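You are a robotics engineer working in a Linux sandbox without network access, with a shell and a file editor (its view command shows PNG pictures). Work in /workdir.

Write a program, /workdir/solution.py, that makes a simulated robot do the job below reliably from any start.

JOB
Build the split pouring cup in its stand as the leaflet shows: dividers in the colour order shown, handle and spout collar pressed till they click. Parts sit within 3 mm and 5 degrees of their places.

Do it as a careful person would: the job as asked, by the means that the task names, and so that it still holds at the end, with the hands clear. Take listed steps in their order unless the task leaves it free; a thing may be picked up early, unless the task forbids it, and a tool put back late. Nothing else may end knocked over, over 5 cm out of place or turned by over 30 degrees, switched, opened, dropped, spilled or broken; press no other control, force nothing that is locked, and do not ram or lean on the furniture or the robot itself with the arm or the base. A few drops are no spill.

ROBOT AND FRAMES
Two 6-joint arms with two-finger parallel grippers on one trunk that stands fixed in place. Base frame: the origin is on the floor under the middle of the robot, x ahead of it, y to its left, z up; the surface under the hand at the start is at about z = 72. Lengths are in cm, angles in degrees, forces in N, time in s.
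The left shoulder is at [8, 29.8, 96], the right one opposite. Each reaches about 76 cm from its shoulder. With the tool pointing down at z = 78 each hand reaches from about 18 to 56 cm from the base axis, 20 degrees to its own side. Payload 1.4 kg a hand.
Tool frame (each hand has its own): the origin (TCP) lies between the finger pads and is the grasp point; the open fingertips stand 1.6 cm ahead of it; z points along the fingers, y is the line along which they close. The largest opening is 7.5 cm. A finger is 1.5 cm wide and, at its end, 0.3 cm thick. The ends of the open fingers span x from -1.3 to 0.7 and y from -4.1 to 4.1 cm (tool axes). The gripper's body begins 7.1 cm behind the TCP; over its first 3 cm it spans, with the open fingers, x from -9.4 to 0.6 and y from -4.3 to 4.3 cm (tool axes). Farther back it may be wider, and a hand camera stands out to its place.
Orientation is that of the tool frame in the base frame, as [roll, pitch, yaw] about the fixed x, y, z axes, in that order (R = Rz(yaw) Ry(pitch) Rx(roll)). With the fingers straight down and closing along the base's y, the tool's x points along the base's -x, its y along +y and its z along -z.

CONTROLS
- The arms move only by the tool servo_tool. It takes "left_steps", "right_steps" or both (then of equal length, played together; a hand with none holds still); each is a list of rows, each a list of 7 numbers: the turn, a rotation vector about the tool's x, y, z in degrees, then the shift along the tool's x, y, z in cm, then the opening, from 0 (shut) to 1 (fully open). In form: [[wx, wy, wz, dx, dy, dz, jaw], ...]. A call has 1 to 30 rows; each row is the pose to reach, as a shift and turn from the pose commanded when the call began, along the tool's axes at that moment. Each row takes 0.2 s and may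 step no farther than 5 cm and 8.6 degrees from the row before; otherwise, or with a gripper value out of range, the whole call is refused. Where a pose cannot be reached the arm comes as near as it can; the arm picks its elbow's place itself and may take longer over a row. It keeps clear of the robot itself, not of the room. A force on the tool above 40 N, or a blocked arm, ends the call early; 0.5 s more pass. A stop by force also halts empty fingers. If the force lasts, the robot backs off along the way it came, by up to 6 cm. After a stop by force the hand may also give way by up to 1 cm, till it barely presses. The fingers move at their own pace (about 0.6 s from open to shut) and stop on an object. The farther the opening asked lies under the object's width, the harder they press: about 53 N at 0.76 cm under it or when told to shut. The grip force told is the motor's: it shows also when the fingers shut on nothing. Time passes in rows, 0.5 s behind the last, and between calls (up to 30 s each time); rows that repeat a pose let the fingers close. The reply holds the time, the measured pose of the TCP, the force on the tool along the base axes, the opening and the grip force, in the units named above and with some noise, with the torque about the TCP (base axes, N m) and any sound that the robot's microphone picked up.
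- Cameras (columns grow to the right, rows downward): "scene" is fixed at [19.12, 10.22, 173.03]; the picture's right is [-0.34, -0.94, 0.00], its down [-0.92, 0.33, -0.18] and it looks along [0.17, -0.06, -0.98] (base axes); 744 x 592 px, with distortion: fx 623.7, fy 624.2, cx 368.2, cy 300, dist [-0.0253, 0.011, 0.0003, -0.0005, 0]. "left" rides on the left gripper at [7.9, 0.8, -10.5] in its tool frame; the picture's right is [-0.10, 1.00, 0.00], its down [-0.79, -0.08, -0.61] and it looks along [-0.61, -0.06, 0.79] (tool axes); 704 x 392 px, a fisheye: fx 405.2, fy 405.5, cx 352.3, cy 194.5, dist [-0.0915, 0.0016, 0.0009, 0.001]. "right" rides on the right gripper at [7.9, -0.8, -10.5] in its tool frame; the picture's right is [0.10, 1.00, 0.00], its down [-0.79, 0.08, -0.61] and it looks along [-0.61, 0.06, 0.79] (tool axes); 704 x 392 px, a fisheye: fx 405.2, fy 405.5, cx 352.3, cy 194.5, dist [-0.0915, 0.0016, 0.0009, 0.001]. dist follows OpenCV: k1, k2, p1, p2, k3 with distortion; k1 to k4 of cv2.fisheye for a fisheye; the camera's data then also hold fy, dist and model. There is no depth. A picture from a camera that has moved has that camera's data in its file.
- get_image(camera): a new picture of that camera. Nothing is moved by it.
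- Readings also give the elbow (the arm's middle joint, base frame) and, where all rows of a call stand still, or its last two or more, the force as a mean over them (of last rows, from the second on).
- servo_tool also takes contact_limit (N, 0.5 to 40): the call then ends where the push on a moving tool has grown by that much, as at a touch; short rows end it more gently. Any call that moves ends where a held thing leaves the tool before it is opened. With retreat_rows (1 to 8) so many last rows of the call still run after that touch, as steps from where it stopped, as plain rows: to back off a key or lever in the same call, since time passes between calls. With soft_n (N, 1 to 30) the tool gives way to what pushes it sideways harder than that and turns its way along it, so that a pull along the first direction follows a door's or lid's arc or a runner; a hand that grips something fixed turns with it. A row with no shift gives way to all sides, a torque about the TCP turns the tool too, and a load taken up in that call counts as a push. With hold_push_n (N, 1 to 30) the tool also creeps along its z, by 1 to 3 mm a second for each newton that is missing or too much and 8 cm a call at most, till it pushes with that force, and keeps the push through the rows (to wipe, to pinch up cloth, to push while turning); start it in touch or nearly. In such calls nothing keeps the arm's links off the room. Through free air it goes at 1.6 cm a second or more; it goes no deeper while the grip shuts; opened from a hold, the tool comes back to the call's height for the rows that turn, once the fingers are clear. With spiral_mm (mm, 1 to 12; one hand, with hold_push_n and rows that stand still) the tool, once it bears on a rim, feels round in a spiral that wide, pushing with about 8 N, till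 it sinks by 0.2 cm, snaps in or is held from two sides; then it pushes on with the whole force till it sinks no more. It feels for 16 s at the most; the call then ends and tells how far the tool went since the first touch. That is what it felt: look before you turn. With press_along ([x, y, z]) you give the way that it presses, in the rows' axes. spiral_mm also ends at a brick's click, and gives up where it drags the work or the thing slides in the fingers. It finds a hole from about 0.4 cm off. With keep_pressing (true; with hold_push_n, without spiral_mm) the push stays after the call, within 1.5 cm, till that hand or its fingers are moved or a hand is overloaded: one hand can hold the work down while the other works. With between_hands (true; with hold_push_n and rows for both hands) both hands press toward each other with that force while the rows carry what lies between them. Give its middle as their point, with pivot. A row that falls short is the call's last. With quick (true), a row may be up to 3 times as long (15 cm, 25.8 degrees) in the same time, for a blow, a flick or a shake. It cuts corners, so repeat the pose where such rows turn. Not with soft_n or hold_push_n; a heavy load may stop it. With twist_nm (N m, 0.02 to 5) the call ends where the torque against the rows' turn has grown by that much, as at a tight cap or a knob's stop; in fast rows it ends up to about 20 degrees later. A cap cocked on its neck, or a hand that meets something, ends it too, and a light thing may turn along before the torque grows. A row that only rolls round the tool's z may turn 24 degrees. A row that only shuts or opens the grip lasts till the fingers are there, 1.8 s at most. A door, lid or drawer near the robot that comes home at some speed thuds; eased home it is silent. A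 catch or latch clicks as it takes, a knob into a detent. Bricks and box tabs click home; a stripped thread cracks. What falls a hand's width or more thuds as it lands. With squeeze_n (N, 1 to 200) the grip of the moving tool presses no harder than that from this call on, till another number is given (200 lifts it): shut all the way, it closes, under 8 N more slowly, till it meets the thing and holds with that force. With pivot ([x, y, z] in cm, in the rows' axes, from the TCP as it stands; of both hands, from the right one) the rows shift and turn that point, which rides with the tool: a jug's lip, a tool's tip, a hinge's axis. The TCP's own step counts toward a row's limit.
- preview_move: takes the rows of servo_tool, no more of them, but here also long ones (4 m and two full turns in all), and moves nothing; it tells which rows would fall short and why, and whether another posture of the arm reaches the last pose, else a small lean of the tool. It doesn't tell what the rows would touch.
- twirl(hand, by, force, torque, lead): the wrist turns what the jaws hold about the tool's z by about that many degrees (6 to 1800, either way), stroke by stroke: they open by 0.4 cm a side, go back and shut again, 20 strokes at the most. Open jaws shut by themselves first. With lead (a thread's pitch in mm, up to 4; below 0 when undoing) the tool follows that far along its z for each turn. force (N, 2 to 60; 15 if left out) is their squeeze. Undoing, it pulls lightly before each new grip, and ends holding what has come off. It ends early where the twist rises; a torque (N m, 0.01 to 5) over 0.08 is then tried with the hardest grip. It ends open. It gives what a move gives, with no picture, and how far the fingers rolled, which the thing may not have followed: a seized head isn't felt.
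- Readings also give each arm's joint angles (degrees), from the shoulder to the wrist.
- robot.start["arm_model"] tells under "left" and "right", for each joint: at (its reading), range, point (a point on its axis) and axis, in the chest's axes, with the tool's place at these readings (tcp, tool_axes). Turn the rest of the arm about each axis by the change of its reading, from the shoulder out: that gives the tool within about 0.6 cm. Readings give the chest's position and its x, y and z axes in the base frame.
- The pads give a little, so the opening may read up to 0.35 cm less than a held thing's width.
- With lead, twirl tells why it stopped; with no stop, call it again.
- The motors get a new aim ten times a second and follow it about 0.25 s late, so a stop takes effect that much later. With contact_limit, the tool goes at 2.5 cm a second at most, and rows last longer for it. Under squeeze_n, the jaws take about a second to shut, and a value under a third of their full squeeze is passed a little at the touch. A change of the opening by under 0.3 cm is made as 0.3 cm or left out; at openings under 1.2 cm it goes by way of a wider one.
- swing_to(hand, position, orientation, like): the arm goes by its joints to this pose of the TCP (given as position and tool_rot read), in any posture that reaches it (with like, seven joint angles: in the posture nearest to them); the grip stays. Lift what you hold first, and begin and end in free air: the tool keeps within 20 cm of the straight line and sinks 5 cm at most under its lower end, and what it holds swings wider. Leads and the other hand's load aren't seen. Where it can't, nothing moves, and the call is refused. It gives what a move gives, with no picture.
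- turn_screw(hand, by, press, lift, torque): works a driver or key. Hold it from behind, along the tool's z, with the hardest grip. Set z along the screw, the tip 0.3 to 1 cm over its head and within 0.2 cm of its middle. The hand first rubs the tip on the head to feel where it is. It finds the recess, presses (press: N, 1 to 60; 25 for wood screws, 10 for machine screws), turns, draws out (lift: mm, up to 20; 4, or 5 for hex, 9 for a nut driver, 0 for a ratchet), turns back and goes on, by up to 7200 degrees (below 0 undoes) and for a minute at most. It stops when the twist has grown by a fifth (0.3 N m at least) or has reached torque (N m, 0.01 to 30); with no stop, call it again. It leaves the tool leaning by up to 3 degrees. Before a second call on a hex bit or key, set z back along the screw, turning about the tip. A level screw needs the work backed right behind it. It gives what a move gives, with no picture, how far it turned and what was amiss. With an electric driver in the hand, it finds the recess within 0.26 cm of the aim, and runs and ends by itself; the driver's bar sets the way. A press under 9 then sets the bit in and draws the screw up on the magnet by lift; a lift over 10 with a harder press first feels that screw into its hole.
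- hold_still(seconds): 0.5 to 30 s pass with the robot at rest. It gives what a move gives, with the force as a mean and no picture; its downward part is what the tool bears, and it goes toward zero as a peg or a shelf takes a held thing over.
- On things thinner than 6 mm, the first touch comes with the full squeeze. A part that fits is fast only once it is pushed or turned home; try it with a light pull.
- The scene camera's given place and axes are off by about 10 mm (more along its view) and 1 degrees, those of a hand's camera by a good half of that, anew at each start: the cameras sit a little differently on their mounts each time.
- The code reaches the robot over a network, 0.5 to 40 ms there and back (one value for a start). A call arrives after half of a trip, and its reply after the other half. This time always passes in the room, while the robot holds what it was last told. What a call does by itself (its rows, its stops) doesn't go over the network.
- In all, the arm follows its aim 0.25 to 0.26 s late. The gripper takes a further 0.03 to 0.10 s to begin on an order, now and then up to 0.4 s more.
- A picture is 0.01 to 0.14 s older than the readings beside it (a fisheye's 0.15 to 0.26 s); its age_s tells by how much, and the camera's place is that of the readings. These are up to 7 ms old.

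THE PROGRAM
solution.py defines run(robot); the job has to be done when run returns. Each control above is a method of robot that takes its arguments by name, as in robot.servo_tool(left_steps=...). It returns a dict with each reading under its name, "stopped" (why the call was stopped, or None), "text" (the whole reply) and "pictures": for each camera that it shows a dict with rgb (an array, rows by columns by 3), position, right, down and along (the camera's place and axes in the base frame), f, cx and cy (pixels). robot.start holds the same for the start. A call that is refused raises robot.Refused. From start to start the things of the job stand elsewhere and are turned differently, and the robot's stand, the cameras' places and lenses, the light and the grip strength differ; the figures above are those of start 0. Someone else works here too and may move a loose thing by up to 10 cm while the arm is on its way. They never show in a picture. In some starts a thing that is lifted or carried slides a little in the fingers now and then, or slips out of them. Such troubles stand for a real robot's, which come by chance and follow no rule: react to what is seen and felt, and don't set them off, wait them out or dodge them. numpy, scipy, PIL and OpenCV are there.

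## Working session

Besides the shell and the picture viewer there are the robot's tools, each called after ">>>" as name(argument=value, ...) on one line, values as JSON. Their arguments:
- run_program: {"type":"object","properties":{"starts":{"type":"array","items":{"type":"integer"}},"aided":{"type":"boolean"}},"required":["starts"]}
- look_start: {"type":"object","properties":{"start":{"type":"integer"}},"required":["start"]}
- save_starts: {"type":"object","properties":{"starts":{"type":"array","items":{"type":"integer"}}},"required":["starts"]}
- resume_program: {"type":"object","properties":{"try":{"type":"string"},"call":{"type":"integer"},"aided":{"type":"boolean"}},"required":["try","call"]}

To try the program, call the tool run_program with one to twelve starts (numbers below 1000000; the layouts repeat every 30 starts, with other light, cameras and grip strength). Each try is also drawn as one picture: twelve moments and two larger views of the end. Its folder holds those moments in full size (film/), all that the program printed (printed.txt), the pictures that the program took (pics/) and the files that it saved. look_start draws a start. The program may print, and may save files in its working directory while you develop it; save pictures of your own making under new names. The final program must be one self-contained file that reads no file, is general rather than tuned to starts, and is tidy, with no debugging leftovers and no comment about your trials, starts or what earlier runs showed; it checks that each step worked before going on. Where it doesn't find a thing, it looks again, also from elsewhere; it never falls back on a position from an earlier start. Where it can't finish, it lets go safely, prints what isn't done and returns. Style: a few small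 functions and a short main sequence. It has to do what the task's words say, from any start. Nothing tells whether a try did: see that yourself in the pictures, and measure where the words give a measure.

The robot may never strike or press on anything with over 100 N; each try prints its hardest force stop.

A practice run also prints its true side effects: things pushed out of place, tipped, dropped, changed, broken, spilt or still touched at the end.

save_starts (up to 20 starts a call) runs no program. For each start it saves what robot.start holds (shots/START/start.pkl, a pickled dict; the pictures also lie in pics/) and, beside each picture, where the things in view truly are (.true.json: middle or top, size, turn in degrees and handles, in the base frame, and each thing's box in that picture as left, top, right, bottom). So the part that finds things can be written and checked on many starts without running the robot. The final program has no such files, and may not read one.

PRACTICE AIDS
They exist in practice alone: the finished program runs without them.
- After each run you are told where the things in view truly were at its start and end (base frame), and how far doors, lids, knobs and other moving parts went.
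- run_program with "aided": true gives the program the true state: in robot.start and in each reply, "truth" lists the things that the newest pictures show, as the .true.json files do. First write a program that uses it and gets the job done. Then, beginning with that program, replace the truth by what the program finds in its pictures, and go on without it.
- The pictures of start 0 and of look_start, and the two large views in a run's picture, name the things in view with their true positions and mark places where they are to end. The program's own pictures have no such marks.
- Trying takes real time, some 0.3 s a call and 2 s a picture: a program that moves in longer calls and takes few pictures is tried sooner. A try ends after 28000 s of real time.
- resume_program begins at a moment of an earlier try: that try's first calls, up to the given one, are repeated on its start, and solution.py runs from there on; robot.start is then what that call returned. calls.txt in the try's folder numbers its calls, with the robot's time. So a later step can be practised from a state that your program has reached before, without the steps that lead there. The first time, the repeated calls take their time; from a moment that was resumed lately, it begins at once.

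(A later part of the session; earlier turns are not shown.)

```bash
cd /workdir; cat src/e_*.py src/f_*.py src/g_*.py
```

```text
# ---------------------------------------------------------------- the bench

class Bench:
    """Where the things are, and how the two arms move among them and look at them."""

    def __init__(self, robot):
        self.arms = [Arm(robot, 'left'), Arm(robot, 'right')]
        self.random = np.random.default_rng(0)
        self.seats = {}  # name: (the thing it sits in or None, its pose there)
        self.tracks = {}  # name: its sightings since it last moved, as (arm, joint readings, pose seen from the tool)
        self.history = []  # all tracks of things on the table
        self.furniture, self.unseen = list(FURNITURE), []  # both are kept clear of
        self.ground, self.refound = None, None  # the frame of the bare table top; the thing last searched for anew

    def other(self, arm):
        return self.arms[arm is self.arms[0]]

    def place(self, name):
        parent, T = self.seats[name]
        return self.place(parent) @ T if parent else T

    def put(self, name, T, parent=None):
        self.seats[name] = parent, T
        self.tracks[name] = []
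        if name in LEVELS and not parent:
            self.history.append((name, self.tracks[name]))

    def children(self, name):
        return [other for other, (parent, _) in self.seats.items() if parent == name]

    def ensemble(self, name):
        """The shape by which a thing is known from afar: with all that sits in it."""
        solids = [apply(self.seats[child][1], solid) for child in self.children(name) for solid in SHAPES[child].solids]
        return Shape(SHAPES[name].solids + solids, step=0.9) if solids else PRINT if name == 'leaflet' else SHAPES[name]

    def things(self, *without):
        return [(SHAPES[name], self.place(name)) for name, (parent, _) in self.seats.items()
                if name not in without and (parent is None or parent in self.seats)]

    def obstacles(self, arm):
        return self.things() + self.furniture + self.unseen + self.other(arm).bulk()

    def look(self, arm):
        picture = arm.look()
        picture.around = self.other(arm).bulk()
        return picture

    def view(self, picture, *without):
        to_camera = inv(picture.tool @ picture.arm.mount)
        return picture, to_camera, [(shape, to_camera @ T) for shape, T in self.things(*without) + picture.around]

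    def doubt(self, picture, T):
        """Covariance of where a thing at the pose T shows, from the errors of the arm's readings."""
        count = sum(seer is picture.arm for _, track in self.history for seer, _, _ in track)
        return carried(spread(0.35, 0.8 + 3 / (1 + count)), inv(T) @ picture.tool)

    def sight(self, picture, name, shift=0.3, angle=1.0, least=0.28):
        """Fits a thing near where it should be, and remembers what was seen."""
        guess = self.place(name)
        cov = self.doubt(picture, guess) + spread((shift, shift, 0.3), (0.3, 0.3, angle))
        found = locate(SHAPES[name], [self.view(picture, name)], guess, cov)
        if found.score < least or found.support < 15:
            return None
        self.record(name, [(picture, found)])
        return found

    def record(self, name, sightings):
        self.tracks[name] += [(picture.arm, picture.reading, inv(picture.tool) @ found.T) for picture, found in sightings]
        self.calibrate()
        self.shift(name, upright(sightings[-1][0].tool @ self.tracks[name][-1][2], SHAPES[name].centre))

    def shift(self, name, T):
        parent = self.seats[name][0]
        self.seats[name] = parent, inv(self.place(parent)) @ T if parent else T

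    def calibrate(self):
        """Finds the errors of the joint readings: each thing stands level, and in one place from every side."""
        tracks = [(name, track) for name, track in self.history if track]
        arms, readings, seen = zip(*(sighting for _, track in tracks for sighting in track))
        sides, readings, seen = np.array([self.arms.index(arm) for arm in arms]), np.array(readings), np.array(seen)
        bases = np.array([arm.base for arm in arms])
        groups = np.repeat(np.arange(len(tracks)), [len(track) for _, track in tracks])
        levels, firsts = np.array([LEVELS[name] for name, _ in tracks])[groups], np.searchsorted(groups, groups)
        mean = (groups[:, None] == groups) / np.bincount(groups)[groups, None]
        noise = (norm(seen[:, :3, 3] - MOUNTS['left'][:3, 3], axis=1, keepdims=True) / 24).clip(1) ** 1.5

        def errors(offsets):
            places = chain(bases, readings + offsets.reshape(2, 6)[sides])[-1] @ seen
            flat = np.c_[places[:, :2, 3] / 0.25, yaw_of(inv(places[firsts]) @ places) / 0.6]
            misses = np.c_[flat - mean @ flat, (places[:, 2, 3] - levels) / 0.3, np.degrees(places[:, 2, :2]) / 0.6]
            return np.r_[offsets / np.tile([0.5, 0.7, 0.7, 2.5, 2.5, 2.5], 2), np.arcsinh(misses / noise).ravel()]

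        best = least_squares(errors, np.r_[self.arms[0].offsets, self.arms[1].offsets], ftol=1e-3).x
        self.arms[0].offsets, self.arms[1].offsets = best[:6], best[6:]

    def make_room(self, arm, joints):
        """Sends the other arm to rest if it is near any of these sets of joint angles."""
        other = self.other(arm)
        if not other.held and clearance(arm.bulk(joints), other.bulk()).min() < 3 and abs(other.joints - REST).max() > 5:
            self.travel(other, REST)

    def route(self, arm, goal):
        """A short way to these joint angles that keeps clear of everything, or None."""
        ends, obstacles = np.array([arm.joints, goal]), self.obstacles(arm)
        tools, room = arm.forward(ends), clearance(arm.bulk(ends), obstacles)

        def clear(path):
            gone = norm(arm.forward(path)[:, None, :3, 3] - tools[:, :3, 3], axis=2)
            return clearance(arm.bulk(path), obstacles, 3.0) >= (room - 0.15 * abs(room) + 0.15 * gone).min(1).clip(None, 3)

        size = self.random.uniform(2, 24, (70, 2))
        shifts = self.random.normal((0, 0, 0.6), (0.3, 0.3, 0.35), (70, 2, 3)) * size[..., None]
        near = arm.solve(pose(shifts) @ tools @ raised(-self.random.uniform(0, size / 2))).reshape(-1, 6)
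        far = self.random.dirichlet((0.6, 0.6, 0.6), 100) @ [*ends, REST] + self.random.normal(0, 12, (100, 6))
        stops = np.clip(np.vstack([near, far]), LOWEST + 3, HIGHEST - 3)
        stops = np.vstack([ends, stops[clear(stops)]])
        lengths, checked = norm((stops[:, None] - stops) * [1, 1, 1, 0.5, 0.5, 0.3], axis=2) + 12, set()
        for _ in range(500):
            before, way = dijkstra(lengths, indices=1, return_predecessors=True)[1], [0]
            if before[0] < 0:
                return None
            while way[-1] != 1:
                way.append(before[way[-1]])
            for a, b in set(zip(way, way[1:])) - checked:
                checked.add((a, b))
                if not clear(np.linspace(stops[a], stops[b], 2 + int(abs(stops[a] - stops[b]).max() / 2.5))).all():
                    lengths[a, b] = lengths[b, a] = np.inf
            if np.isfinite(lengths[way[:-1], way[1:]]).all():
                return stops[way[1:]]

    def travel(self, arm, goal):
        if slack(goal) < -4:
            raise Trouble(f'the {arm.side} arm cannot reach')
        if goal is not REST:
            self.make_room(arm, goal[None])
        other, route = self.other(arm), self.route(arm, goal)
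        if route is None and goal is not REST and not other.held:
            self.travel(other, REST)
            route = self.route(arm, goal)
        if route is None:
            raise Trouble(f'there is no clear way for the {arm.side} arm')
        for joints in route:
            arm.swing(joints)

    def viewpoint(self, arm, subjects, reach, apart=None, busy=()):
        """Joint angles from which the camera has a good view of the subjects, each a (shape, pose)."""
        centre = np.mean([apply(T, shape.centre) for shape, T in subjects], 0)
        az, tilt, far, roll, up, side = self.random.uniform(
            (0, 15, reach[0], 0, -20, -25), (360, 72, reach[1], 360, 3, 25), (30000, 6)).T
        cameras = (pose(centre) @ turned(2, az) @ turned(1, 180 - tilt) @ raised(-far)
                   @ turned(2, roll) @ turned(0, up) @ turned(1, side))
        tools = cameras @ inv(arm.mount)
        joints, ways = arm.solve(tools), unit(cameras[:, :3, 3] - centre)
        merit = -0.8 * np.log(far) - abs(joints - arm.joints).max(1) / 500
        if apart is not None:
            merit += 1.2 * norm(np.cross(ways, unit(apart - centre)), axis=1).clip(0, 0.8)
        usable = np.flatnonzero(slack(joints) > 4)[:700]
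        usable = usable[clearance(arm.bulk(joints[usable]), self.obstacles(arm) + list(busy)) > 3.2]
        if not len(usable):
            raise Trouble('there is no room for the camera')
        usable = usable[np.argsort(-merit[usable] - self.random.normal(0, 0.2, len(usable)))[:90]]
        scene = {id(shape): (shape, T) for shape, T in self.things() + self.other(arm).bulk() + subjects}
        for k in usable:
            to_camera = inv(cameras[k])
            blockers = [(shape, to_camera @ T) for shape, T in [*scene.values(), *arm.hand(tools[k])[2:]]]
            merit[k] += 2.5 * np.mean([np.log(3 + len(arm.picture.visible(shape, to_camera @ T, blockers)))
                                       for shape, T in subjects])
        return joints[usable[np.argmax(merit[usable])]]

    def peer(self, arm, subjects, reach=(17, 30), **wishes):
        """Takes a picture of the subjects from a good viewpoint."""
        for farther in (0, 6, 12, 20):
            try:
                self.travel(arm, self.viewpoint(arm, subjects, (reach[0] + farther / 2, reach[1] + farther), **wishes))
                return self.look(arm)
            except Trouble:
                continue
        raise Trouble(f'the {arm.side} camera finds no place to look from')

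    def glance(self, shape, T, reach=(28, 55)):
        """A picture by one of the free hands, and rather the nearer one."""
        arm = min((arm for arm in self.arms if not arm.held),
                  key=lambda arm: norm(arm.base - T[:3, 3]) + self.random.normal(0, 8))
        return self.peer(arm, [(shape, T)], reach=reach, apart=(arm.tool @ arm.mount)[:3, 3])

    def check_hold(self, arm):
        """Finds how the part sits in the fingers."""
        guess, cov = inv(arm.grip), spread((0.3, 0.1, 0.3), (2, 3, 2))
        if arm.held in TINTS:  # a flat plate can only slide along the pads
            guess = moved(twist_of(guess @ arm.grasp.T) * (1, 0, 1, 0, 1, 0)) @ inv(arm.grasp.T)
            cov = spread((0.3, 0.05, 0.3), (0.5, 3, 0.5))
        found = locate(SHAPES[arm.held], [(arm.look(), inv(arm.mount), ())], guess, carried(cov, inv(guess)))
        if found.score < 0.25:
            raise Trouble(f'the {arm.held} is not in the hand')
        arm.grip = inv(found.T)

    def compare(self, picture, name, target, guess, cov, least=0.28):
        """The twist, with its covariance, by which a part stands off its guessed pose on the target; None if unseen."""
        found = self.sight(picture, target, least=least)
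        if found:
            to_camera = inv(picture.arm.mount) @ self.tracks[target][-1][2]
            part = locate(SHAPES[name], [(picture, to_camera, self.view(picture)[2])], guess, cov)
            if part.score > 0.24 and part.support > 12:
                noise = spread(0.03, (0.2, 0.2, 3 if name in TINTS else 0.2))
                return twist_of(inv(guess) @ part.T), part.cov + carried(found.cov, inv(part.T)) + noise

    def measure(self, eye, name, target, guess, cov, count, busy=()):
        """The pose of a part on the target, from so many new viewpoints or, for 0, from where the camera is."""
        place = self.place(target)
        subjects, found, apart = [(SHAPES[name], place @ guess), (SHAPES[target], place)], [(np.zeros(6), cov)], None
        for attempt in range(5):
            picture = self.peer(eye, subjects, apart=apart, busy=busy) if count or attempt else self.look(eye)
            apart = (eye.tool @ eye.mount)[:3, 3]
            found += filter(None, [self.compare(picture, name, target, guess, 2 * cov)])
            if len(found) > max(count, 1):
                return guess @ moved(np.linalg.solve(sum(inv(c) for _, c in found), sum(inv(c) @ x for x, c in found)))
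        raise Trouble(f'the {name} is not to be seen at the {target}')

    def observe(self, arm, target, busy, count):
        """The other hand watches how the held part stands to the target; both poses are corrected."""
        guess = inv(self.place(target)) @ arm.tool @ inv(arm.grip)
        cov = carried(spread(0.4, (0.8, 2, 0.8)), arm.grip) if count else spread(0.1, 0.4)
        place = self.place(target)
        relative = self.measure(self.other(arm), arm.held, target, guess, cov, count, busy)
        place = pose(arm.tool[:3, 3] - (place @ relative @ arm.grip)[:3, 3]) @ place
        self.shift(target, place)
        arm.grip = inv(place @ relative) @ arm.tool
# ---------------------------------------------------------------- finding things

FLIP = turned(2, 180)


class Guess:
    """A place where a thing may stand, either way round, and what the pictures say to it."""

    def __init__(self, name, shape, T):
        self.shape, self.T, self.par = shape, T, 0.45 if name == 'body' else 0.3
        self.voters, self.sightings, self.evidence = set(), {}, np.zeros(2)

    def covers(self, T):
        return any(norm(twist_of(inv(self.T) @ way) / np.repeat((2.5, 8), 3)) < 1 for way in (T, T @ FLIP))

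    def weigh(self, bench, picture):
        view, self.sightings[picture] = bench.view(picture), []
        if len(picture.visible(self.shape, view[1] @ self.T, view[2])) > 40:
            ways = [(T, bench.doubt(picture, T) + spread((0.6, 0.6, 0.2), (0.3, 0.3, 2))) for T in (self.T, self.T @ FLIP)]
            first = [locate(self.shape, [view], T, cov, 2) for T, cov in ways]
            second = [fit(self.shape, [view], T, cov, other.T @ FLIP) for (T, cov), other in zip(ways, first[::-1])]
            self.sightings[picture] = [max(pair, key=self.worth) for pair in zip(first, second)]
            self.evidence += [self.worth(found) for found in self.sightings[picture]]

    def worth(self, found):
        return found.support - self.par * found.count

    def good(self):
        """The pictures that bear it out the better way round, with their sightings; the clearest comes last."""
        seen = [(picture, both[self.evidence.argmax()]) for picture, both in self.sightings.items() if both]
        return sorted((pair for pair in seen if pair[1].score > self.par + 0.04), key=lambda pair: self.worth(pair[1]))


def propose(bench, name, shape, picture, region, guesses):
    """Adds to the guesses what a search of the picture brings up."""
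    for found in search(shape, bench.view(picture), *region)[:3]:
        T = pose((*apply(found.T, shape.centre * (0, 0, 1))[:2], LEVELS[name]), (0, 0, yaw_of(found.T)))
        if found.score > 0.25 and clearance([(shape, T[None])], bench.things())[0] > -1:
            if not any(guess.covers(T) for guess in guesses):
                guesses.append(Guess(name, shape, T))
            next(guess for guess in guesses if guess.covers(T)).voters.add(picture)


def find(bench, name, album, near, radius, yaws=range(0, 360, 8)):
    """Looks for a thing on the table until pictures agree on its place and on which way round it stands."""
    shape, guesses, searched, best = bench.ensemble(name), [], [], None
    bench.seats.pop(name, None)
    for attempt in range(len(album) + 9):
        fresh = [picture for picture in album if picture not in searched]
        if best and attempt % 4 < 3:
            fresh = [picture for picture, _ in best.good()[::-1] if picture in fresh and len(best.voters) < 2]
            fresh = fresh or [bench.glance(shape, best.T)]
        fresh = fresh or [bench.glance(PATCH, pose((*near[:2] + bench.random.uniform(-1, 1, 2) * (radius - 14), TABLE)))]
        album += [] if fresh[0] in album else fresh
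        searched.append(fresh[0])
        propose(bench, name, shape, fresh[0], (near, radius, np.array(yaws)), guesses)
        for guess, picture in itertools.product(guesses, album):
            if picture not in guess.sightings:
                guess.weigh(bench, picture)
        best = max((g for g in guesses if g.evidence.max() > 30), key=lambda g: g.evidence.max(), default=None)
        print(name, attempt, len(album), [g.evidence.round().tolist() for g in guesses], best and len(best.voters))
        if best and len(best.voters) > 1 and best.evidence.max() > 100 and np.ptp(best.evidence) > 35:
            bench.put(name, best.T)
            return bench.record(name, best.good())
    raise Trouble(f'the {name} is not to be found')


def tally(picture, to_camera, blockers, spots):
    """For five groups of points, how well each shows each of the five colours."""
    points = apply(to_camera, spots.reshape(-1, 3))
    pixels = picture.project(points)
    seen = np.isin(np.arange(len(points)), picture.unhidden(points, [*picture.blockers, *blockers])) & (points[:, 2] > 1)
    matches = [cv2.remap(picture.likeness(tint), np.float32(pixels)[None], None, cv2.INTER_LINEAR)[0] * seen
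               for tint in TINTS.values()]
    return np.reshape(matches, (5, 5, -1)).mean(2).T


def colours(bench, name, album, spots):
    """The colours at five groups of points on a thing, from as many pictures as it takes to be sure."""
    shape, counts = bench.ensemble(name), np.zeros((5, 5))
    for attempt in range(len(album) + 6):
        guess = bench.place(name)
        picture = album[attempt] if attempt < len(album) else bench.glance(shape, guess)
        view = bench.view(picture, name, *bench.children(name))
        found = locate(shape, [view], guess, bench.doubt(picture, guess) + spread(0.4, 1))
        if found.score > 0.4:
            counts += tally(*view[:1], view[1] @ found.T, view[2], spots)
        ranked = sorted(itertools.permutations(range(5)), key=lambda order: -counts[range(5), order].sum())
        print(name, attempt, found.score.round(2), counts[range(5), ranked[0]], counts[range(5), ranked[0]].sum() - counts[range(5), ranked[1]].sum())
        if counts[range(5), ranked[0]].sum() > counts[range(5), ranked[1]].sum() + 1:
            return [list(TINTS)[k] for k in ranked[0]]
    raise Trouble(f'the colours of the {name} cannot be made out')


def mark_out(bench):
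    """Keeps clear of all that lies behind the leaflet, and of nothing else that is unseen."""
    stand = bench.ground = bench.place('stand')
    depth = apply(inv(stand) @ bench.place('leaflet'), SHAPES['leaflet'].corners)[:, 1].max()
    bench.furniture, bench.unseen = FURNITURE + [(HALF_SPACE, stand @ pose((0, depth, 0)))], []


def survey(bench):
    """Finds everything on the table. Gives the order of the dividers that the leaflet shows."""
    album, bench.unseen = [arm.picture for arm in bench.arms], UNSEEN
    for arm in bench.arms:
        arm.swing(REST)
        arm.set_jaw(1.0)
    for k, aim in enumerate(((50, 20), (50, 0), (68, 25), (66, 5), (62, 5), (62, -12))):
        album.insert(k, bench.peer(bench.arms[k % 2], [(PATCH, pose((*aim, TABLE)))], reach=(38, 60)))
    middle = np.array((58, 12))
    for name, T in zip([*TINTS, 'handle'], [*SLOTS, POST]):
        bench.put(name, T, 'holder')
    find(bench, 'holder', album, middle, 32)
    for name, T in zip(colours(bench, 'holder', album, apply(np.array(SLOTS), TAB)), SLOTS):
        bench.put(name, T, 'holder')
    T = bench.place('holder')
    find(bench, 'leaflet', album, apply(T, (0, 28, 0)), 24, yaw_of(T) + np.arange(-36, 37, 4))
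    for name in ('collar', 'body'):
        find(bench, name, album, middle, 32)
    T = bench.place('leaflet')
    find(bench, 'stand', album, apply(T, (0, -13, 0)), 20, yaw_of(T) + np.arange(-16, 17, 4))
    mark_out(bench)
    return colours(bench, 'leaflet', album, SWATCHES)
# ---------------------------------------------------------------- grasps

class Grasp:
    """A grasp on a top edge: the tool's pose on the part, and its pose before the closing fingers swing the part in line."""

    def __init__(self, point, yaw, lean, depth, thickness, opening, swing=0, cost=0):
        T = turned(2, yaw) @ turned(1, 180 - lean)
        tips = apply(T, [(0.67, 0, 1.6), (-0.29, 0, 1.6)])
        T[:3, 3] = (0, 0, -depth - tips[:, 2].min()) - tips.mean(0) * (0.5, 0.5, 0)
        self.T, self.take = pose(point) @ T, pose(point, (0, 0, swing)) @ T
        self.thickness, self.opening = thickness, min(opening + abs(swing) / 20, OPENING)
        self.cost = cost + abs(lean - 10) / 8 + abs(swing) / 3


def grasps(points, yaw, depth, thickness, opening, swings=(0,), cost=0, leans=range(-36, 77, 4)):
    return [Grasp(point, yaw + flip, lean, depth, thickness, opening, swing, cost)
            for point, flip, lean, swing in itertools.product(points, (0, 180), leans, swings)]


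STEEP = range(40, 77, 5)
COLLAR_ENDS = grasps([(x, 0.4, 2.3) for x in (-6.13, 6.13)], 90, 1.1, 0.23, 1.4)
COLLAR_FRONT = grasps([(x, -2.82, 2.3) for x in (-3, -1, 1, 3)], 0, 1.1, 0.23, 1.2, cost=1)
COLLAR_WINGS = [grasp for side in (-1, 1) for grasp in grasps(
    [(3 * side, 5.05, 2.62)], -35 * side, 0.7, 0.25, 1.4, (0, -20, 20), 14, np.arange(44, 57, 1.5))]
GRASPS = {
    'body': grasps([(x, 0, 8.5) for x in (-5.87, 5.87)], 90, 2.3, 0.25, 1.7)
    + grasps([(x, y, 8.5) for x in (-5.87, 5.87) for y in (-0.8, 0.8)], 90, 1.3, 0.25, 1.6, (0, -15, 15), 2, STEEP)
    + grasps([(x, 0, 8.5) for x in (-3, 0, 3)], 0, 1.8, 5.4, OPENING, cost=1)
    + grasps([(x, 0, 8.5) for x in (-3.5, 3.5)], 0, 1.3, 5.4, OPENING, (-15, 15), 2, STEEP),
    'collar': COLLAR_ENDS + COLLAR_FRONT + COLLAR_WINGS,
    'handle': grasps([(0, -2.2, 3.5)], 90, 1.1, 1.6, 2.8),
    **dict.fromkeys(TINTS, grasps([(0, 0, 9.9)], 90, 1.8, 0.3, 1.4, leans=range(-36, 77, 2))
                    + grasps([(0, 0, 9.9)], 0, 1.4, 2.6, 3.8, cost=8, leans=range(-36, 77, 2))),
}
LIFTS = {'body': 4.5, 'collar': 4.5, 'handle': 4.5, **dict.fromkeys(TINTS, 4.5)}
BACK_OFF = 4.0


def approach(places, grips, lift):
    """Tool poses at the grasp, backed off from it, and with the part lifted."""
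    tools = places @ grips
    return np.stack([tools, tools @ raised(-BACK_OFF), raised(lift) @ tools], -3)


def room(bench, arm, name, place, grips, opening, lift):
    """For each grip, by how much the arm has room to take or leave the part at this place."""
    links = chain(arm.base, arm.solve(approach(place, grips, lift)).reshape(-1, 6))
    obstacles = bench.things(name) + FURNITURE + [(SHAPES[name], place)]
    obstacles += bench.other(arm).bulk() if bench.other(arm).held else []
    parts = [(HAND, links[-1]), (FOREARM_SHAPE, links[2]), (WRIST_SHAPE, links[3])]
    spare = np.minimum(clearance([(fingers(opening), links[-1])], obstacles, 1.0) - 0.1, clearance(parts, obstacles, 2.0) - 0.6)
    return spare.reshape(-1, 3).min(1)


def stages(bench, name):
    """Free places on the table, turned every way."""
    level = TABLE - SHAPES[name].corners[:, 2].min() * (name not in LEVELS)
    cells = pose([(x, y, level) for x in np.arange(30, 80, 2.5) for y in np.arange(-20, 50, 2.5)])
    places = (cells[:, None] @ turned(2, np.arange(0, 360, 15))).reshape(-1, 4, 4)
    corners = apply(inv(bench.ground) @ places, SHAPES[name].corners)[..., :2]
    places = places[((corners > GROUND[0]) & (corners < GROUND[1])).all((1, 2))]
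    return places[clearance([(SHAPES[name], places)], bench.things(name), 3.0) > 2]


def plan(bench, name, goal, lift):
    """The arm and the grasp to take the part with, and where to set it down on the way if it needs another grasp."""
    places = np.array([bench.place(name), goal, *(stages(bench, name) if name in LEVELS else [])])
    lifts = np.r_[LIFTS[name], lift, np.full(len(places) - 2, LIFTS[name])]
    choice = GRASPS[name]
    grips = [np.array([g.take for g in choice])] + [np.array([g.T for g in choice])] * len(places)
    openings = np.array([g.opening for g in choice])
    ease = np.array([[slack(arm.solve(approach(*stop))).min(1) for arm in bench.arms] for stop in zip(places, grips, lifts)])
    costs = np.where(ease > 2, (14 - ease).clip(0) / 2 + [g.cost / 2 + 5 for g in choice], np.inf)
    flat, checked = costs.reshape(len(places), -1), set()
    while True:
        togo = [np.where(np.arange(len(places)) == 1, 0, np.inf)]  # with at most 0, 1, 2, 3 more grasps
        for _ in range(3):
            togo.append(np.minimum(togo[-1], (flat + (flat + togo[-1][:, None])[1:].min(0)).min(1)))
        if togo[-1][0] == np.inf:
            raise Trouble(f'no grasp brings the {name} to its place')
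        route = [(0, None)]
        while route[-1][0] != 1:
            total = (flat[route[-1][0]] + flat + togo[-1 - len(route)][:, None])[1:]
            stop, option = np.unravel_index(total.argmin(), total.shape)
            route.append((stop + 1, option))
        unchecked = {stop for stop, _ in route} - checked
        if not unchecked:
            stop, option = route[1]
            return bench.arms[option // len(choice)], choice[option % len(choice)], places[stop] if stop > 1 else None
        checked |= unchecked
        for stop, side, opening in itertools.product(unchecked, (0, 1), set(openings)):
            some = np.flatnonzero((costs[stop, side] < np.inf) & (openings == opening))
            if len(some):
                spare = room(bench, bench.arms[side], name, places[stop], grips[stop][some], opening, lifts[stop])
                costs[stop, side, some] += np.where(spare > 0, 6 * (0.4 - spare).clip(0), np.inf)


def handiest(bench, arm, name, choice):
    """The best of these grasps to take hold of the part where it sits, or None."""
    place, grips = bench.place(name), np.array([grasp.T for grasp in choice])
    ease = slack(arm.solve(approach(place, grips, 0))).min(1)
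    usable = (ease > 2) & (room(bench, arm, name, place, grips, choice[0].opening, 0) > 0)
    costs = (14 - ease).clip(0) / 2 + [grasp.cost + abs(grasp.T[0, 3]) for grasp in choice]
    return choice[np.where(usable, costs, np.inf).argmin()] if usable.any() else None
```

```bash
cd /workdir; cat src/h_*.py; cat dev/env.py; cat dev/x_hook.py
```

```text
# ---------------------------------------------------------------- handling

def root(bench, name):
    """The thing on the table that the part is, or sits in."""
    parent = bench.seats[name][0]
    return root(bench, parent) if parent else name


def check_place(bench, name):
    """Looks whether a thing still stands where it stood, and finds it anew if not."""
    T = bench.place(name)
    if not any(bench.sight(bench.glance(SHAPES[name], T, (20, 45)), name, 0.5, 2) for _ in range(2)):
        find_again(bench, name)


def find_again(bench, name):
    T, shape = bench.place(name), bench.ensemble(name)
    size = shape.radius + 8
    bench.unseen = [(Shape([box(-size, size, -size, size, 0, shape.corners[:, 2].max())], step=20), T)]
    del bench.seats[name]
    find(bench, name, [bench.glance(PATCH, T) for _ in range(2)], T[:3, 3], 16)
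    bench.unseen, bench.refound = [], name


def aim(bench, arm, name):
    """From just before the grasp, finds the part in the hand's own picture."""
    picture, (parent, seat) = bench.look(arm), bench.seats[name]
    least = 0.3 if bench.refound == root(bench, name) or name == 'collar' else 0.48
    if parent is None or name in LEVELS:
        return bench.sight(picture, name, 0.4, 2, least)
    found = bench.compare(picture, name, parent, seat, spread(0.12, (1, 2, 0.2) if name in TINTS else (2.5, 1.5, 1.5)), least)
    if found:
        bench.put(name, seat @ moved(found[0]), parent)
    return found


def seize(bench, arm, name, grasp):
    """Closes the fingers on the part."""
    arm.set_jaw(grasp.opening)
    bench.make_room(arm, arm.solve(approach(bench.place(name), grasp.take, LIFTS[name])))
    bench.travel(arm, arm.solve(bench.place(name) @ grasp.take @ raised(-BACK_OFF)))
    if not aim(bench, arm, name):
        find_again(bench, root(bench, name))
        raise Trouble(f'the {name} was not where it had been')
    T = bench.place(name) @ grasp.take
    arm.settle(T @ raised(-BACK_OFF), 0.15)
    arm.line(T)
    arm.settle(T, 0.2)
    arm.set_jaw(0, squeeze_n=20 if grasp.thickness > 2 else 200)
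    arm.grasp = grasp
    if arm.empty or arm.width > grasp.thickness + 0.3:
        arm.set_jaw(max(grasp.opening, min(arm.width + 0.8, OPENING)))
        arm.line(T @ raised(-BACK_OFF), free=False)
        raise Trouble(f'the fingers did not get the {name}')
    arm.held, arm.grip, arm.origin = name, grasp.T, bench.seats[name]


def pick(bench, arm, name, grasp):
    seize(bench, arm, name, grasp)
    del bench.seats[name]
    arm.line(raised(LIFTS[name]) @ arm.tool, free=False)
    bench.check_hold(arm)


def release(bench, arm, T, parent=None):
    """Lets go of the part, which is taken to stay at the pose T on its parent, and backs off."""
    arm.line(arm.tool, free=False)
    bench.put(arm.held, T, parent)
    arm.held = None
    arm.set_jaw(arm.grasp.opening)
    arm.line(arm.tool @ raised(-BACK_OFF), free=False)


def set_down(bench, arm, place):
    """Stands the held part on the table."""
    bench.make_room(arm, arm.solve(approach(place, arm.grip, LIFTS[arm.held])))
    bench.travel(arm, arm.solve(raised(LIFTS[arm.held]) @ place @ arm.grip))
    bench.check_hold(arm)
    arm.settle(raised(1.2) @ place @ arm.grip, 0.2)
    arm.line(raised(-0.7) @ place @ arm.grip, 0.6, free=False)
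    T = arm.tool @ inv(arm.grip)
    release(bench, arm, pose((*T[:2, 3], place[2, 3]), (0, 0, yaw_of(T))))


def miss(bench, arm, target, seat):
    """The twist by which the held part is off its seat."""
    return twist_of(inv(bench.place(target) @ seat) @ arm.tool @ inv(arm.grip))


def hook(arm, home):
    """Offsets from the collar's seat that hang one corner over the rim, draw it against the walls and level it."""
    def offsets(corner):
        tilt = np.array((-6.5 * corner[1], 3 * corner[0], 0))
        return np.array([pose(corner * (6 + out, 2.7 + out, 0) + (0, 0, height), share * tilt) @ pose(-corner * (6, 2.7, 0))
                         for out, height, share in ((0.55, 1.3, 1), (0.55, 0.35, 1), (-0.3, 0.35, 1), (-0.3, 0.25, 0.5),
                                                    (-0.25, 0.2, 0), (0, -0.3, 0))])

    ways = [offsets(np.array((-1 if arm.grip[0, 3] > 0 else 1, side, 0))) for side in (-1, 1)]
    return max(ways, key=lambda way: min(slack(arm.solve(home @ way @ arm.grip)).min(), 4))


def insert(bench, arm, target, seat):
    """Lines the held part up over its seat, as the other hand sees it, and lowers it in."""
    def goal(height, back=0.0):
        return bench.place(target) @ pose((0, -back * (arm.held in ('body', 'handle')), 0)) @ raised(height) @ seat @ arm.grip

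    entry = ENTRIES[arm.held]
    bench.make_room(arm, arm.solve(goal(np.array([0, entry / 2, entry]))))
    bench.travel(arm, arm.solve(goal(entry + 3.5, 1.2)))
    for _ in range(4):
        arm.settle(goal(entry + 0.8 + (arm.held == 'collar'), 1.2), 0.2, inv(arm.grip)[:3, 3])
        bench.check_hold(arm)
        busy = arm.bulk(arm.solve(goal(0)))
        bench.observe(arm, target, busy, 2)
        print('  seen', miss(bench, arm, target, seat))
        if arm.held == 'collar':
            way = hook(arm, bench.place(target) @ seat)
        else:
            arm.settle(goal(entry + 0.5, 0.24), 0.07, inv(arm.grip)[:3, 3])
            bench.observe(arm, target, busy, 0)
            print('  seen', miss(bench, arm, target, seat))
            way = raised(np.r_[entry + 0.3, entry - 0.4, np.linspace(entry - 1.2, -0.3, 2 + int(entry / 1.7))])
        home = bench.place(target) @ seat
        arm.settle(home @ way[0] @ arm.grip, 0.07, inv(arm.grip)[:3, 3])
        for offset in way[1:]:
            arm.coax(home @ offset @ arm.grip, inv(arm.grip)[:3, 3])
            print('  down', twist_of(offset), miss(bench, arm, target, seat))
            if miss(bench, arm, target, seat)[2] > max(offset[2, 3], 0) + 0.8:
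                break
        if miss(bench, arm, target, seat)[2] < 0.45:
            return
        arm.line(goal(entry + 0.8), free=False)
    raise Trouble(f'the {arm.held} does not go into the {target}')


def press(arms, way, points):
    """The hands press at these points, harder and harder, until it clicks or their fingers begin to give."""
    stances = [(arm, arm.joints, arm.width, arm.bearing(arm.joints, way, point)) for arm, point in zip(arms, points)]
    force, done = 0, any(arm.clicked for arm in arms)
    while not done and force < 36 / len(arms):
        force += 3 / len(arms)
        for arm, joints, width, newton in stances:
            done |= bool(arm.follow(np.array([arm.joints] * 3), free=False, extra=force * newton + 0.1 * (joints - arm.joints)))
            done |= arm.clicked or arm.width > width + 0.05
            print('  press', arm.side, force, twist_of(inv(arm.forward(joints)) @ arm.tool), arm.width, arm.clicked)
    for share, (arm, joints, _, newton) in itertools.product((0.6, 0.3, 0), stances):
        arm.follow(joints[None], free=False, extra=share * force * newton)
    return any(arm.clicked for arm in arms)


def click_handle(bench, arm):
    place = bench.place('body') @ HANDLE_SEAT
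    return press([arm], place[:3, :3] @ (0, 0.15, -1), [apply(place, (0, 0, 0.8))])


def click_collar(bench, arm):
    """Presses through the collar's middle. If one end is too weak a hold, the other hand takes the far end or the front."""
    place, down, helper = bench.place('body') @ COLLAR_SEAT, np.array((0, 0, -1)), bench.other(arm)
    if press([arm], down, [place[:3, 3]]):
        return True
    bench.put('collar', COLLAR_SEAT, 'body')
    grasp = handiest(bench, helper, 'collar', [g for g in COLLAR_ENDS if g.T[0, 3] * arm.grip[0, 3] < 0])
    if grasp is None:
        release(bench, arm, COLLAR_SEAT, 'body')
        grasp = handiest(bench, helper, 'collar', COLLAR_FRONT)
    if grasp is None:
        return False
    helper.clicked = False
    seize(bench, helper, 'collar', grasp)
    hands = [hand for hand in bench.arms if hand.held]
    return press(hands, down, [apply(place, hand.grip[:3, 3] * 0.8 * (len(hands) > 1)) for hand in hands])


def seated(bench, eye, name, target, seat):
    """Looks whether the part sits in its place, and notes where it sits if not."""
    for count in (1, 2):
        found = bench.measure(eye, name, target, seat, spread(0.3, 2), count)
        print('  result', name, twist_of(inv(seat) @ found))
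        if (abs(twist_of(inv(seat) @ found)) < (0.45, 0.7, 0.45, 5, 5, 5)).all():
            return True
    bench.put(name, found, target)
    return False


def assemble(bench, arm, target, seat):
    """Fits the held part to its seat and lets go. Tells whether it is home."""
    name, arm.clicked = arm.held, False
    insert(bench, arm, target, seat)
    click = {'handle': click_handle, 'collar': click_collar}.get(name)
    clicked = click and click(bench, arm)
    for hand in bench.arms:
        if hand.held:
            release(bench, hand, seat, target)
    return clicked if click else seated(bench, bench.other(arm), name, target, seat)


def fetch(bench, name, goal):
    """Picks the part up. Gives the arm that holds it, or None if it was set down again for another grasp."""
    check_place(bench, root(bench, name))
    arm, grasp, stage = plan(bench, name, goal, ENTRIES[name] + 3.5)
    print('plan', name, arm.side, twist_of(grasp.take), stage is not None and twist_of(stage))
    pick(bench, arm, name, grasp)
    return arm if stage is None else set_down(bench, arm, stage)


def put_aside(bench, arm):
    """Stands the held part on the nearest free place that the arm reaches."""
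    places = stages(bench, arm.held)
    places = places[slack(arm.solve(approach(places, arm.grip, LIFTS[arm.held]))).min(1) > 4]
    for place in places[np.argsort(norm(twist_of(inv(arm.tool) @ places @ arm.grip) / np.repeat((1, 6), 3), axis=1))]:
        if room(bench, arm, arm.held, place, arm.grip[None], arm.grasp.opening, LIFTS[arm.held])[0] > 0.2:
            return set_down(bench, arm, place)
    raise Trouble(f'there is no place to set the {arm.held} down')


def recover(bench, target):
    """After a mishap: finds a part that has slipped out, or else makes sure of the target."""
    for arm in bench.arms:
        if arm.held and arm.empty:
            name, arm.held = arm.held, None
            find_dropped(bench, arm, name)
        elif arm.held:
            arm.line(raised(2) @ arm.tool, free=False)
            check_place(bench, root(bench, target))
            if arm.held in LEVELS:
                put_aside(bench, arm)


def find_dropped(bench, arm, name):
    T = arm.tool @ inv(arm.grip)
    print('TROUBLE dropped', name, twist_of(T))
    raise SystemExit


def install(bench, name, target, seat):
    """Brings a part to its seat, by way of the table if it needs another grasp."""
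    for _ in range(10):
        try:
            holding = [arm for arm in bench.arms if arm.held]
            arm = holding[0] if holding else fetch(bench, name, bench.place(target) @ seat)
            if arm and assemble(bench, arm, target, seat):
                return
        except Trouble as trouble:
            print('TROUBLE', trouble)
            recover(bench, target)
    raise Trouble(f'the {name} could not be brought to its place')


def withdraw(bench):
    """Sets down whatever is still held and takes the hands away."""
    for arm in sorted(bench.arms, key=lambda arm: not arm.held):
        with contextlib.suppress(Trouble):
            if arm.held:
                put_aside(bench, arm)
            bench.travel(arm, REST)


def run(robot):
    bench, todo = Bench(robot), [('body',), ('dividers',), ('handle',), ('collar',)]
    try:
        dividers = [(colour, 'body', groove) for colour, groove in zip(survey(bench), GROOVES)]
        todo = [('body', 'stand', BODY_SEAT), *dividers, ('handle', 'body', HANDLE_SEAT), ('collar', 'body', COLLAR_SEAT)]
        while todo:
            install(bench, *todo[0])
            del todo[0]
    except (Trouble, robot.Refused) as trouble:
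        print(f'Not fitted: {", ".join(step[0] for step in todo)} ({trouble}).')
    withdraw(bench)
import sys,glob,pickle,json,time,os
for _f in sorted(glob.glob('/workdir/src/*.py')): exec(compile(open(_f).read(),_f,'exec'))
np.set_printoptions(precision=2,suppress=True,linewidth=170)
def load(s): return pickle.load(open(f'/workdir/shots/{s}/start.pkl','rb'))
def true(s):
    t={}
    for c in ['scene','left','right']:
        for th in json.load(open(f'/workdir/shots/{s}/pics/000_{c}.true.json'))['things']: t[th['name']]=th
    return t
def truthT(th): return pose(th['centre'],[0,0,th['yaw']])
def zoom(p,bx,k,gam=1):
    x0,y0,x1,y1=bx; M=np.array([[k,0,-k*x0],[0,k,-k*y0]],float)
    im=cv2.warpAffine(np.uint8(p.rgb[...,::-1]),M,(int((x1-x0)*k),int((y1-y0)*k)),flags=cv2.INTER_CUBIC)
    return np.ascontiguousarray((255*(im/255.)**gam).astype(np.uint8))
def overlay(p,items,size=(630,480),bx=None,gam=.7,dots=True,text=None,grid=False,m=12):
    if bx is None:
        uv=np.vstack([p.project(apply(T,sh.points)) for sh,T in items]); bx=np.r_[np.clip(uv.min(0)-m,0,p.size-30),np.clip(uv.max(0)+m,30,p.size)]
    bx=np.array(bx,float); k=min(size[0]/(bx[2]-bx[0]),size[1]/(bx[3]-bx[1])); im=zoom(p,bx,k,gam)
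    for j,(sh,T) in enumerate(items):
        i=p.visible(sh,T,items[:j]+items[j+1:])
        if len(i)<1 or not dots: continue
        uv,n=p.outline(sh,T,i); off,w=p.edges(uv,n,2,p.likeness(sh.tint),p.sides(sh,T,i)); g=(w*np.exp(-.5*(off/.8)**2)).max(1)
        for a,nn,ww in zip(uv,n,g):
            a=(a-bx[:2])*k; tt=nn[::-1]*[1,-1]; col=(0,255,0) if ww>.25 else (0,0,255)
            cv2.line(im,tuple(np.round((a-tt*2)*16).astype(int)),tuple(np.round((a+tt*2)*16).astype(int)),col,1,cv2.LINE_AA,4)
    if grid:
        for x in range(int(bx[0]//20+1)*20,int(bx[2]),20): cv2.line(im,(int((x-bx[0])*k),0),(int((x-bx[0])*k),6),(0,255,255),1); cv2.putText(im,str(x),(int((x-bx[0])*k)-12,18),0,.4,(0,255,255),1)
        for y in range(int(bx[1]//20+1)*20,int(bx[3]),20): cv2.line(im,(0,int((y-bx[1])*k)),(6,int((y-bx[1])*k)),(0,255,255),1); cv2.putText(im,str(y),(8,int((y-bx[1])*k)+4),0,.4,(0,255,255),1)
    if text: cv2.putText(im,text,(3,im.shape[0]-5),0,.5,(0,255,255),1)
    return im
def tile(ims,out='/workdir/v/a.png',cols=3):
    h=max(i.shape[0] for i in ims);w=max(i.shape[1] for i in ims)
    ims=[cv2.copyMakeBorder(i,0,h-i.shape[0]+2,0,w-i.shape[1]+2,0) for i in ims]
    while len(ims)%cols: ims.append(ims[0]*0)
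    cv2.imwrite(out,np.vstack([np.hstack(ims[i:i+cols]) for i in range(0,len(ims),cols)]))
def bundle(make,par,free,views,tint=None,reaches=(6,5,4,3,3,2,2),sd=.25,step=.3,verbose=True,pcov=None):
    """views: list of [picture,T] or [picture,T,blockers]; fits the free dimensions and every pose"""
    par=dict(par)
    for R in reaches:
        sh=Shape(make(**par),tint,step); dP=[]
        def attach(sh):
            S=sh.solids; out=[]
            A=np.array([s[a] for s in S for a in range(len(s)) for b in range(a)]);B=np.array([s[b] for s in S for a in range(len(s)) for b in range(a)])
            L=norm(B-A,axis=1)+1e-9; D=(B-A)/L[:,None]; t=((sh.points[:,None]-A)*D).sum(2); d=norm(sh.points[:,None]-A-t[...,None]*D,axis=2)+(t<0)+(t>L)+(1-abs(sh.ways@D.T))
            j=d.argmin(1); return j,(t[np.arange(len(j)),j]/L[j])[:,None]
        j,t=attach(sh)
        for f in free:
            S=make(**{**par,f:par[f]+.01}); A=np.array([s[a] for s in S for a in range(len(s)) for b in range(a)]);B=np.array([s[b] for s in S for a in range(len(s)) for b in range(a)])
            dP.append(A[j]+(B[j]-A[j])*t-sh.points)
        nv=len(views); rows=[];O=[];W=[]
        for k,v in enumerate(views):
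            p,T=v[:2]; bl=v[2] if len(v)>2 else (); i=p.visible(sh,T,bl); uv,n=p.outline(sh,T,i); Jp,off,w=linearise(p,sh,T,bl,R)
            Jm=np.zeros((len(Jp),len(free)+6*nv)); Jm[:,len(free)+6*k:][:,:6]=Jp
            if len(i)>=4:
                for a,d in enumerate(dP): Jm[:,a]=((p.project(apply(T,sh.points[i]+d[i]))-uv)*n).sum(1)/.01
            rows.append(Jm);O.append(off);W.append(w)
        Jm=np.vstack(rows);off=np.vstack(O);w=np.vstack(W); x=np.zeros(Jm.shape[1]); P=np.diag([1/sd**2]*len(free)+[3,3,3,.5,.5,.5]*nv)
        b0=np.zeros(len(x))
        for k,(m,c) in (pcov or {}).items():
            o=len(free)+6*k; P[o:o+6,o:o+6]=inv(c); b0[o:o+6]=inv(c)@twist_of(inv(views[k][1])@m)
        for wd in np.array([.5,.45,.4,.35,.3,.3,.3,.3])*R+.1:
            pull=w*np.exp(-.5*((off-(Jm@x)[:,None])/wd)**2); sh_=pull/(pull.sum(1,keepdims=True)+.3)/wd**2
            H=Jm.T@(Jm*sh_.sum(1)[:,None])+P; x=np.linalg.solve(H,Jm.T@(sh_*off).sum(1)+b0)
        for a,f in enumerate(free): par[f]+=x[a]
        for k,v in enumerate(views): v[1]=v[1]@moved(x[len(free)+6*k:][:6])
    s=np.sqrt(np.diag(inv(H)))
    if verbose: print(' '.join('%s=%.2f(%.2f)'%(f,par[f],s[j]) for j,f in enumerate(free)),'score',pull.max(1).mean().round(3))
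    return par
OFF={'body':('split cup body',[0,.65,-4.25]),'collar':('spout collar',[0,-1.6,-1.4]),'stand':('cup stand',[0,0,-1.9]),'holder':('divider holder',[0,0,-4.1]),'leaflet':('split cup leaflet',[0,-9.6,-13.3])}
def offline(s):
    t=true(s); b=Bench.__new__(Bench); b.arms=[]; b.seats={};b.tracks={};b.history=[];b.furniture=list(FURNITURE);b.unseen=[];b.refound=None;b.random=np.random.default_rng(0)
    for side in ('left','right'):
        a=Arm.__new__(Arm); a.side=side; a.base=np.array([6,30 if side=='left' else -30,96]); a.offsets=np.zeros(6); a.held=None; a.width=1.; a.reading=REST*1.; a.mount=MOUNTS[side]; b.arms.append(a)
        a.picture=Picture(load(s)['pictures'][side],a); a.picture.blockers=[(fingers(1.),inv(a.mount)),(PALM,inv(a.mount))]
    for n,(k,o) in OFF.items():
        if k in t: b.put(n,truthT(t[k])@pose(o))
    if 'stand' not in b.seats: b.put('stand',pose((65.5,12,72.2),(0,0,-90)))
    if 'leaflet' not in b.seats: b.put('leaflet',b.place('stand')@pose((0,9,0)))
    for c,T in zip(('teal','blue','red','yellow','purple','handle'),SLOTS+[POST]): b.put(c,T,'holder')
    mark_out(b); return b
ORDER=('blue','yellow','purple','teal','red')
exec(open('/workdir/dev/sim.py').read())
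def offs(corner,stages):
    corner=np.array((*corner,0)); tilt=np.array((-6.5*corner[1],3*corner[0],0))
    return [pose(corner*(6+out,2.7+out,0)+(0,0,h),sh*tilt+(0,0,yaw))@pose(-corner*(6,2.7,0)) for out,h,sh,yaw in stages]
def trials(b,strats,errs,corner=(-1,-1)):
    arm=[a for a in b.arms if a.held][0]; VERB[0]=0; fresh=False; res={}
    pt=lambda: inv(arm.grip)[:3,3]
    for e in errs:
        for k,st in strats.items():
            goal=lambda h: b.place('body')@raised(h)@COLLAR_SEAT@arm.grip
            if not fresh:
                arm.settle(goal(2.6),.2,pt()); b.check_hold(arm); b.observe(arm,'body',arm.bulk(arm.solve(goal(0))),2); fresh=True
            home=b.place('body')@COLLAR_SEAT@pose(e[:3],(0,0,e[3])); way=offs(corner,st); zs=[]
            arm.settle(home@way[0]@arm.grip,.1,pt())
            for o in way[1:]:
                arm.coax(home@o@arm.grip,pt()); zs.append(miss(b,arm,'body',COLLAR_SEAT)[:3])
            ok=zs[-1][2]<.45; res.setdefault(k,[]).append(int(ok)); print(e,k,ok,*zs,arm.clicked)
            if arm.clicked: print('TROUBLE clicked',res); return
            arm.line(raised(.8)@arm.tool,.6,free=False); arm.line(goal(2.),free=False); fresh=ok
    print('total',res)
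HEAD=[(.55,1.3,1,0),(.55,.35,1,0),(-.3,.35,1,0)]
```

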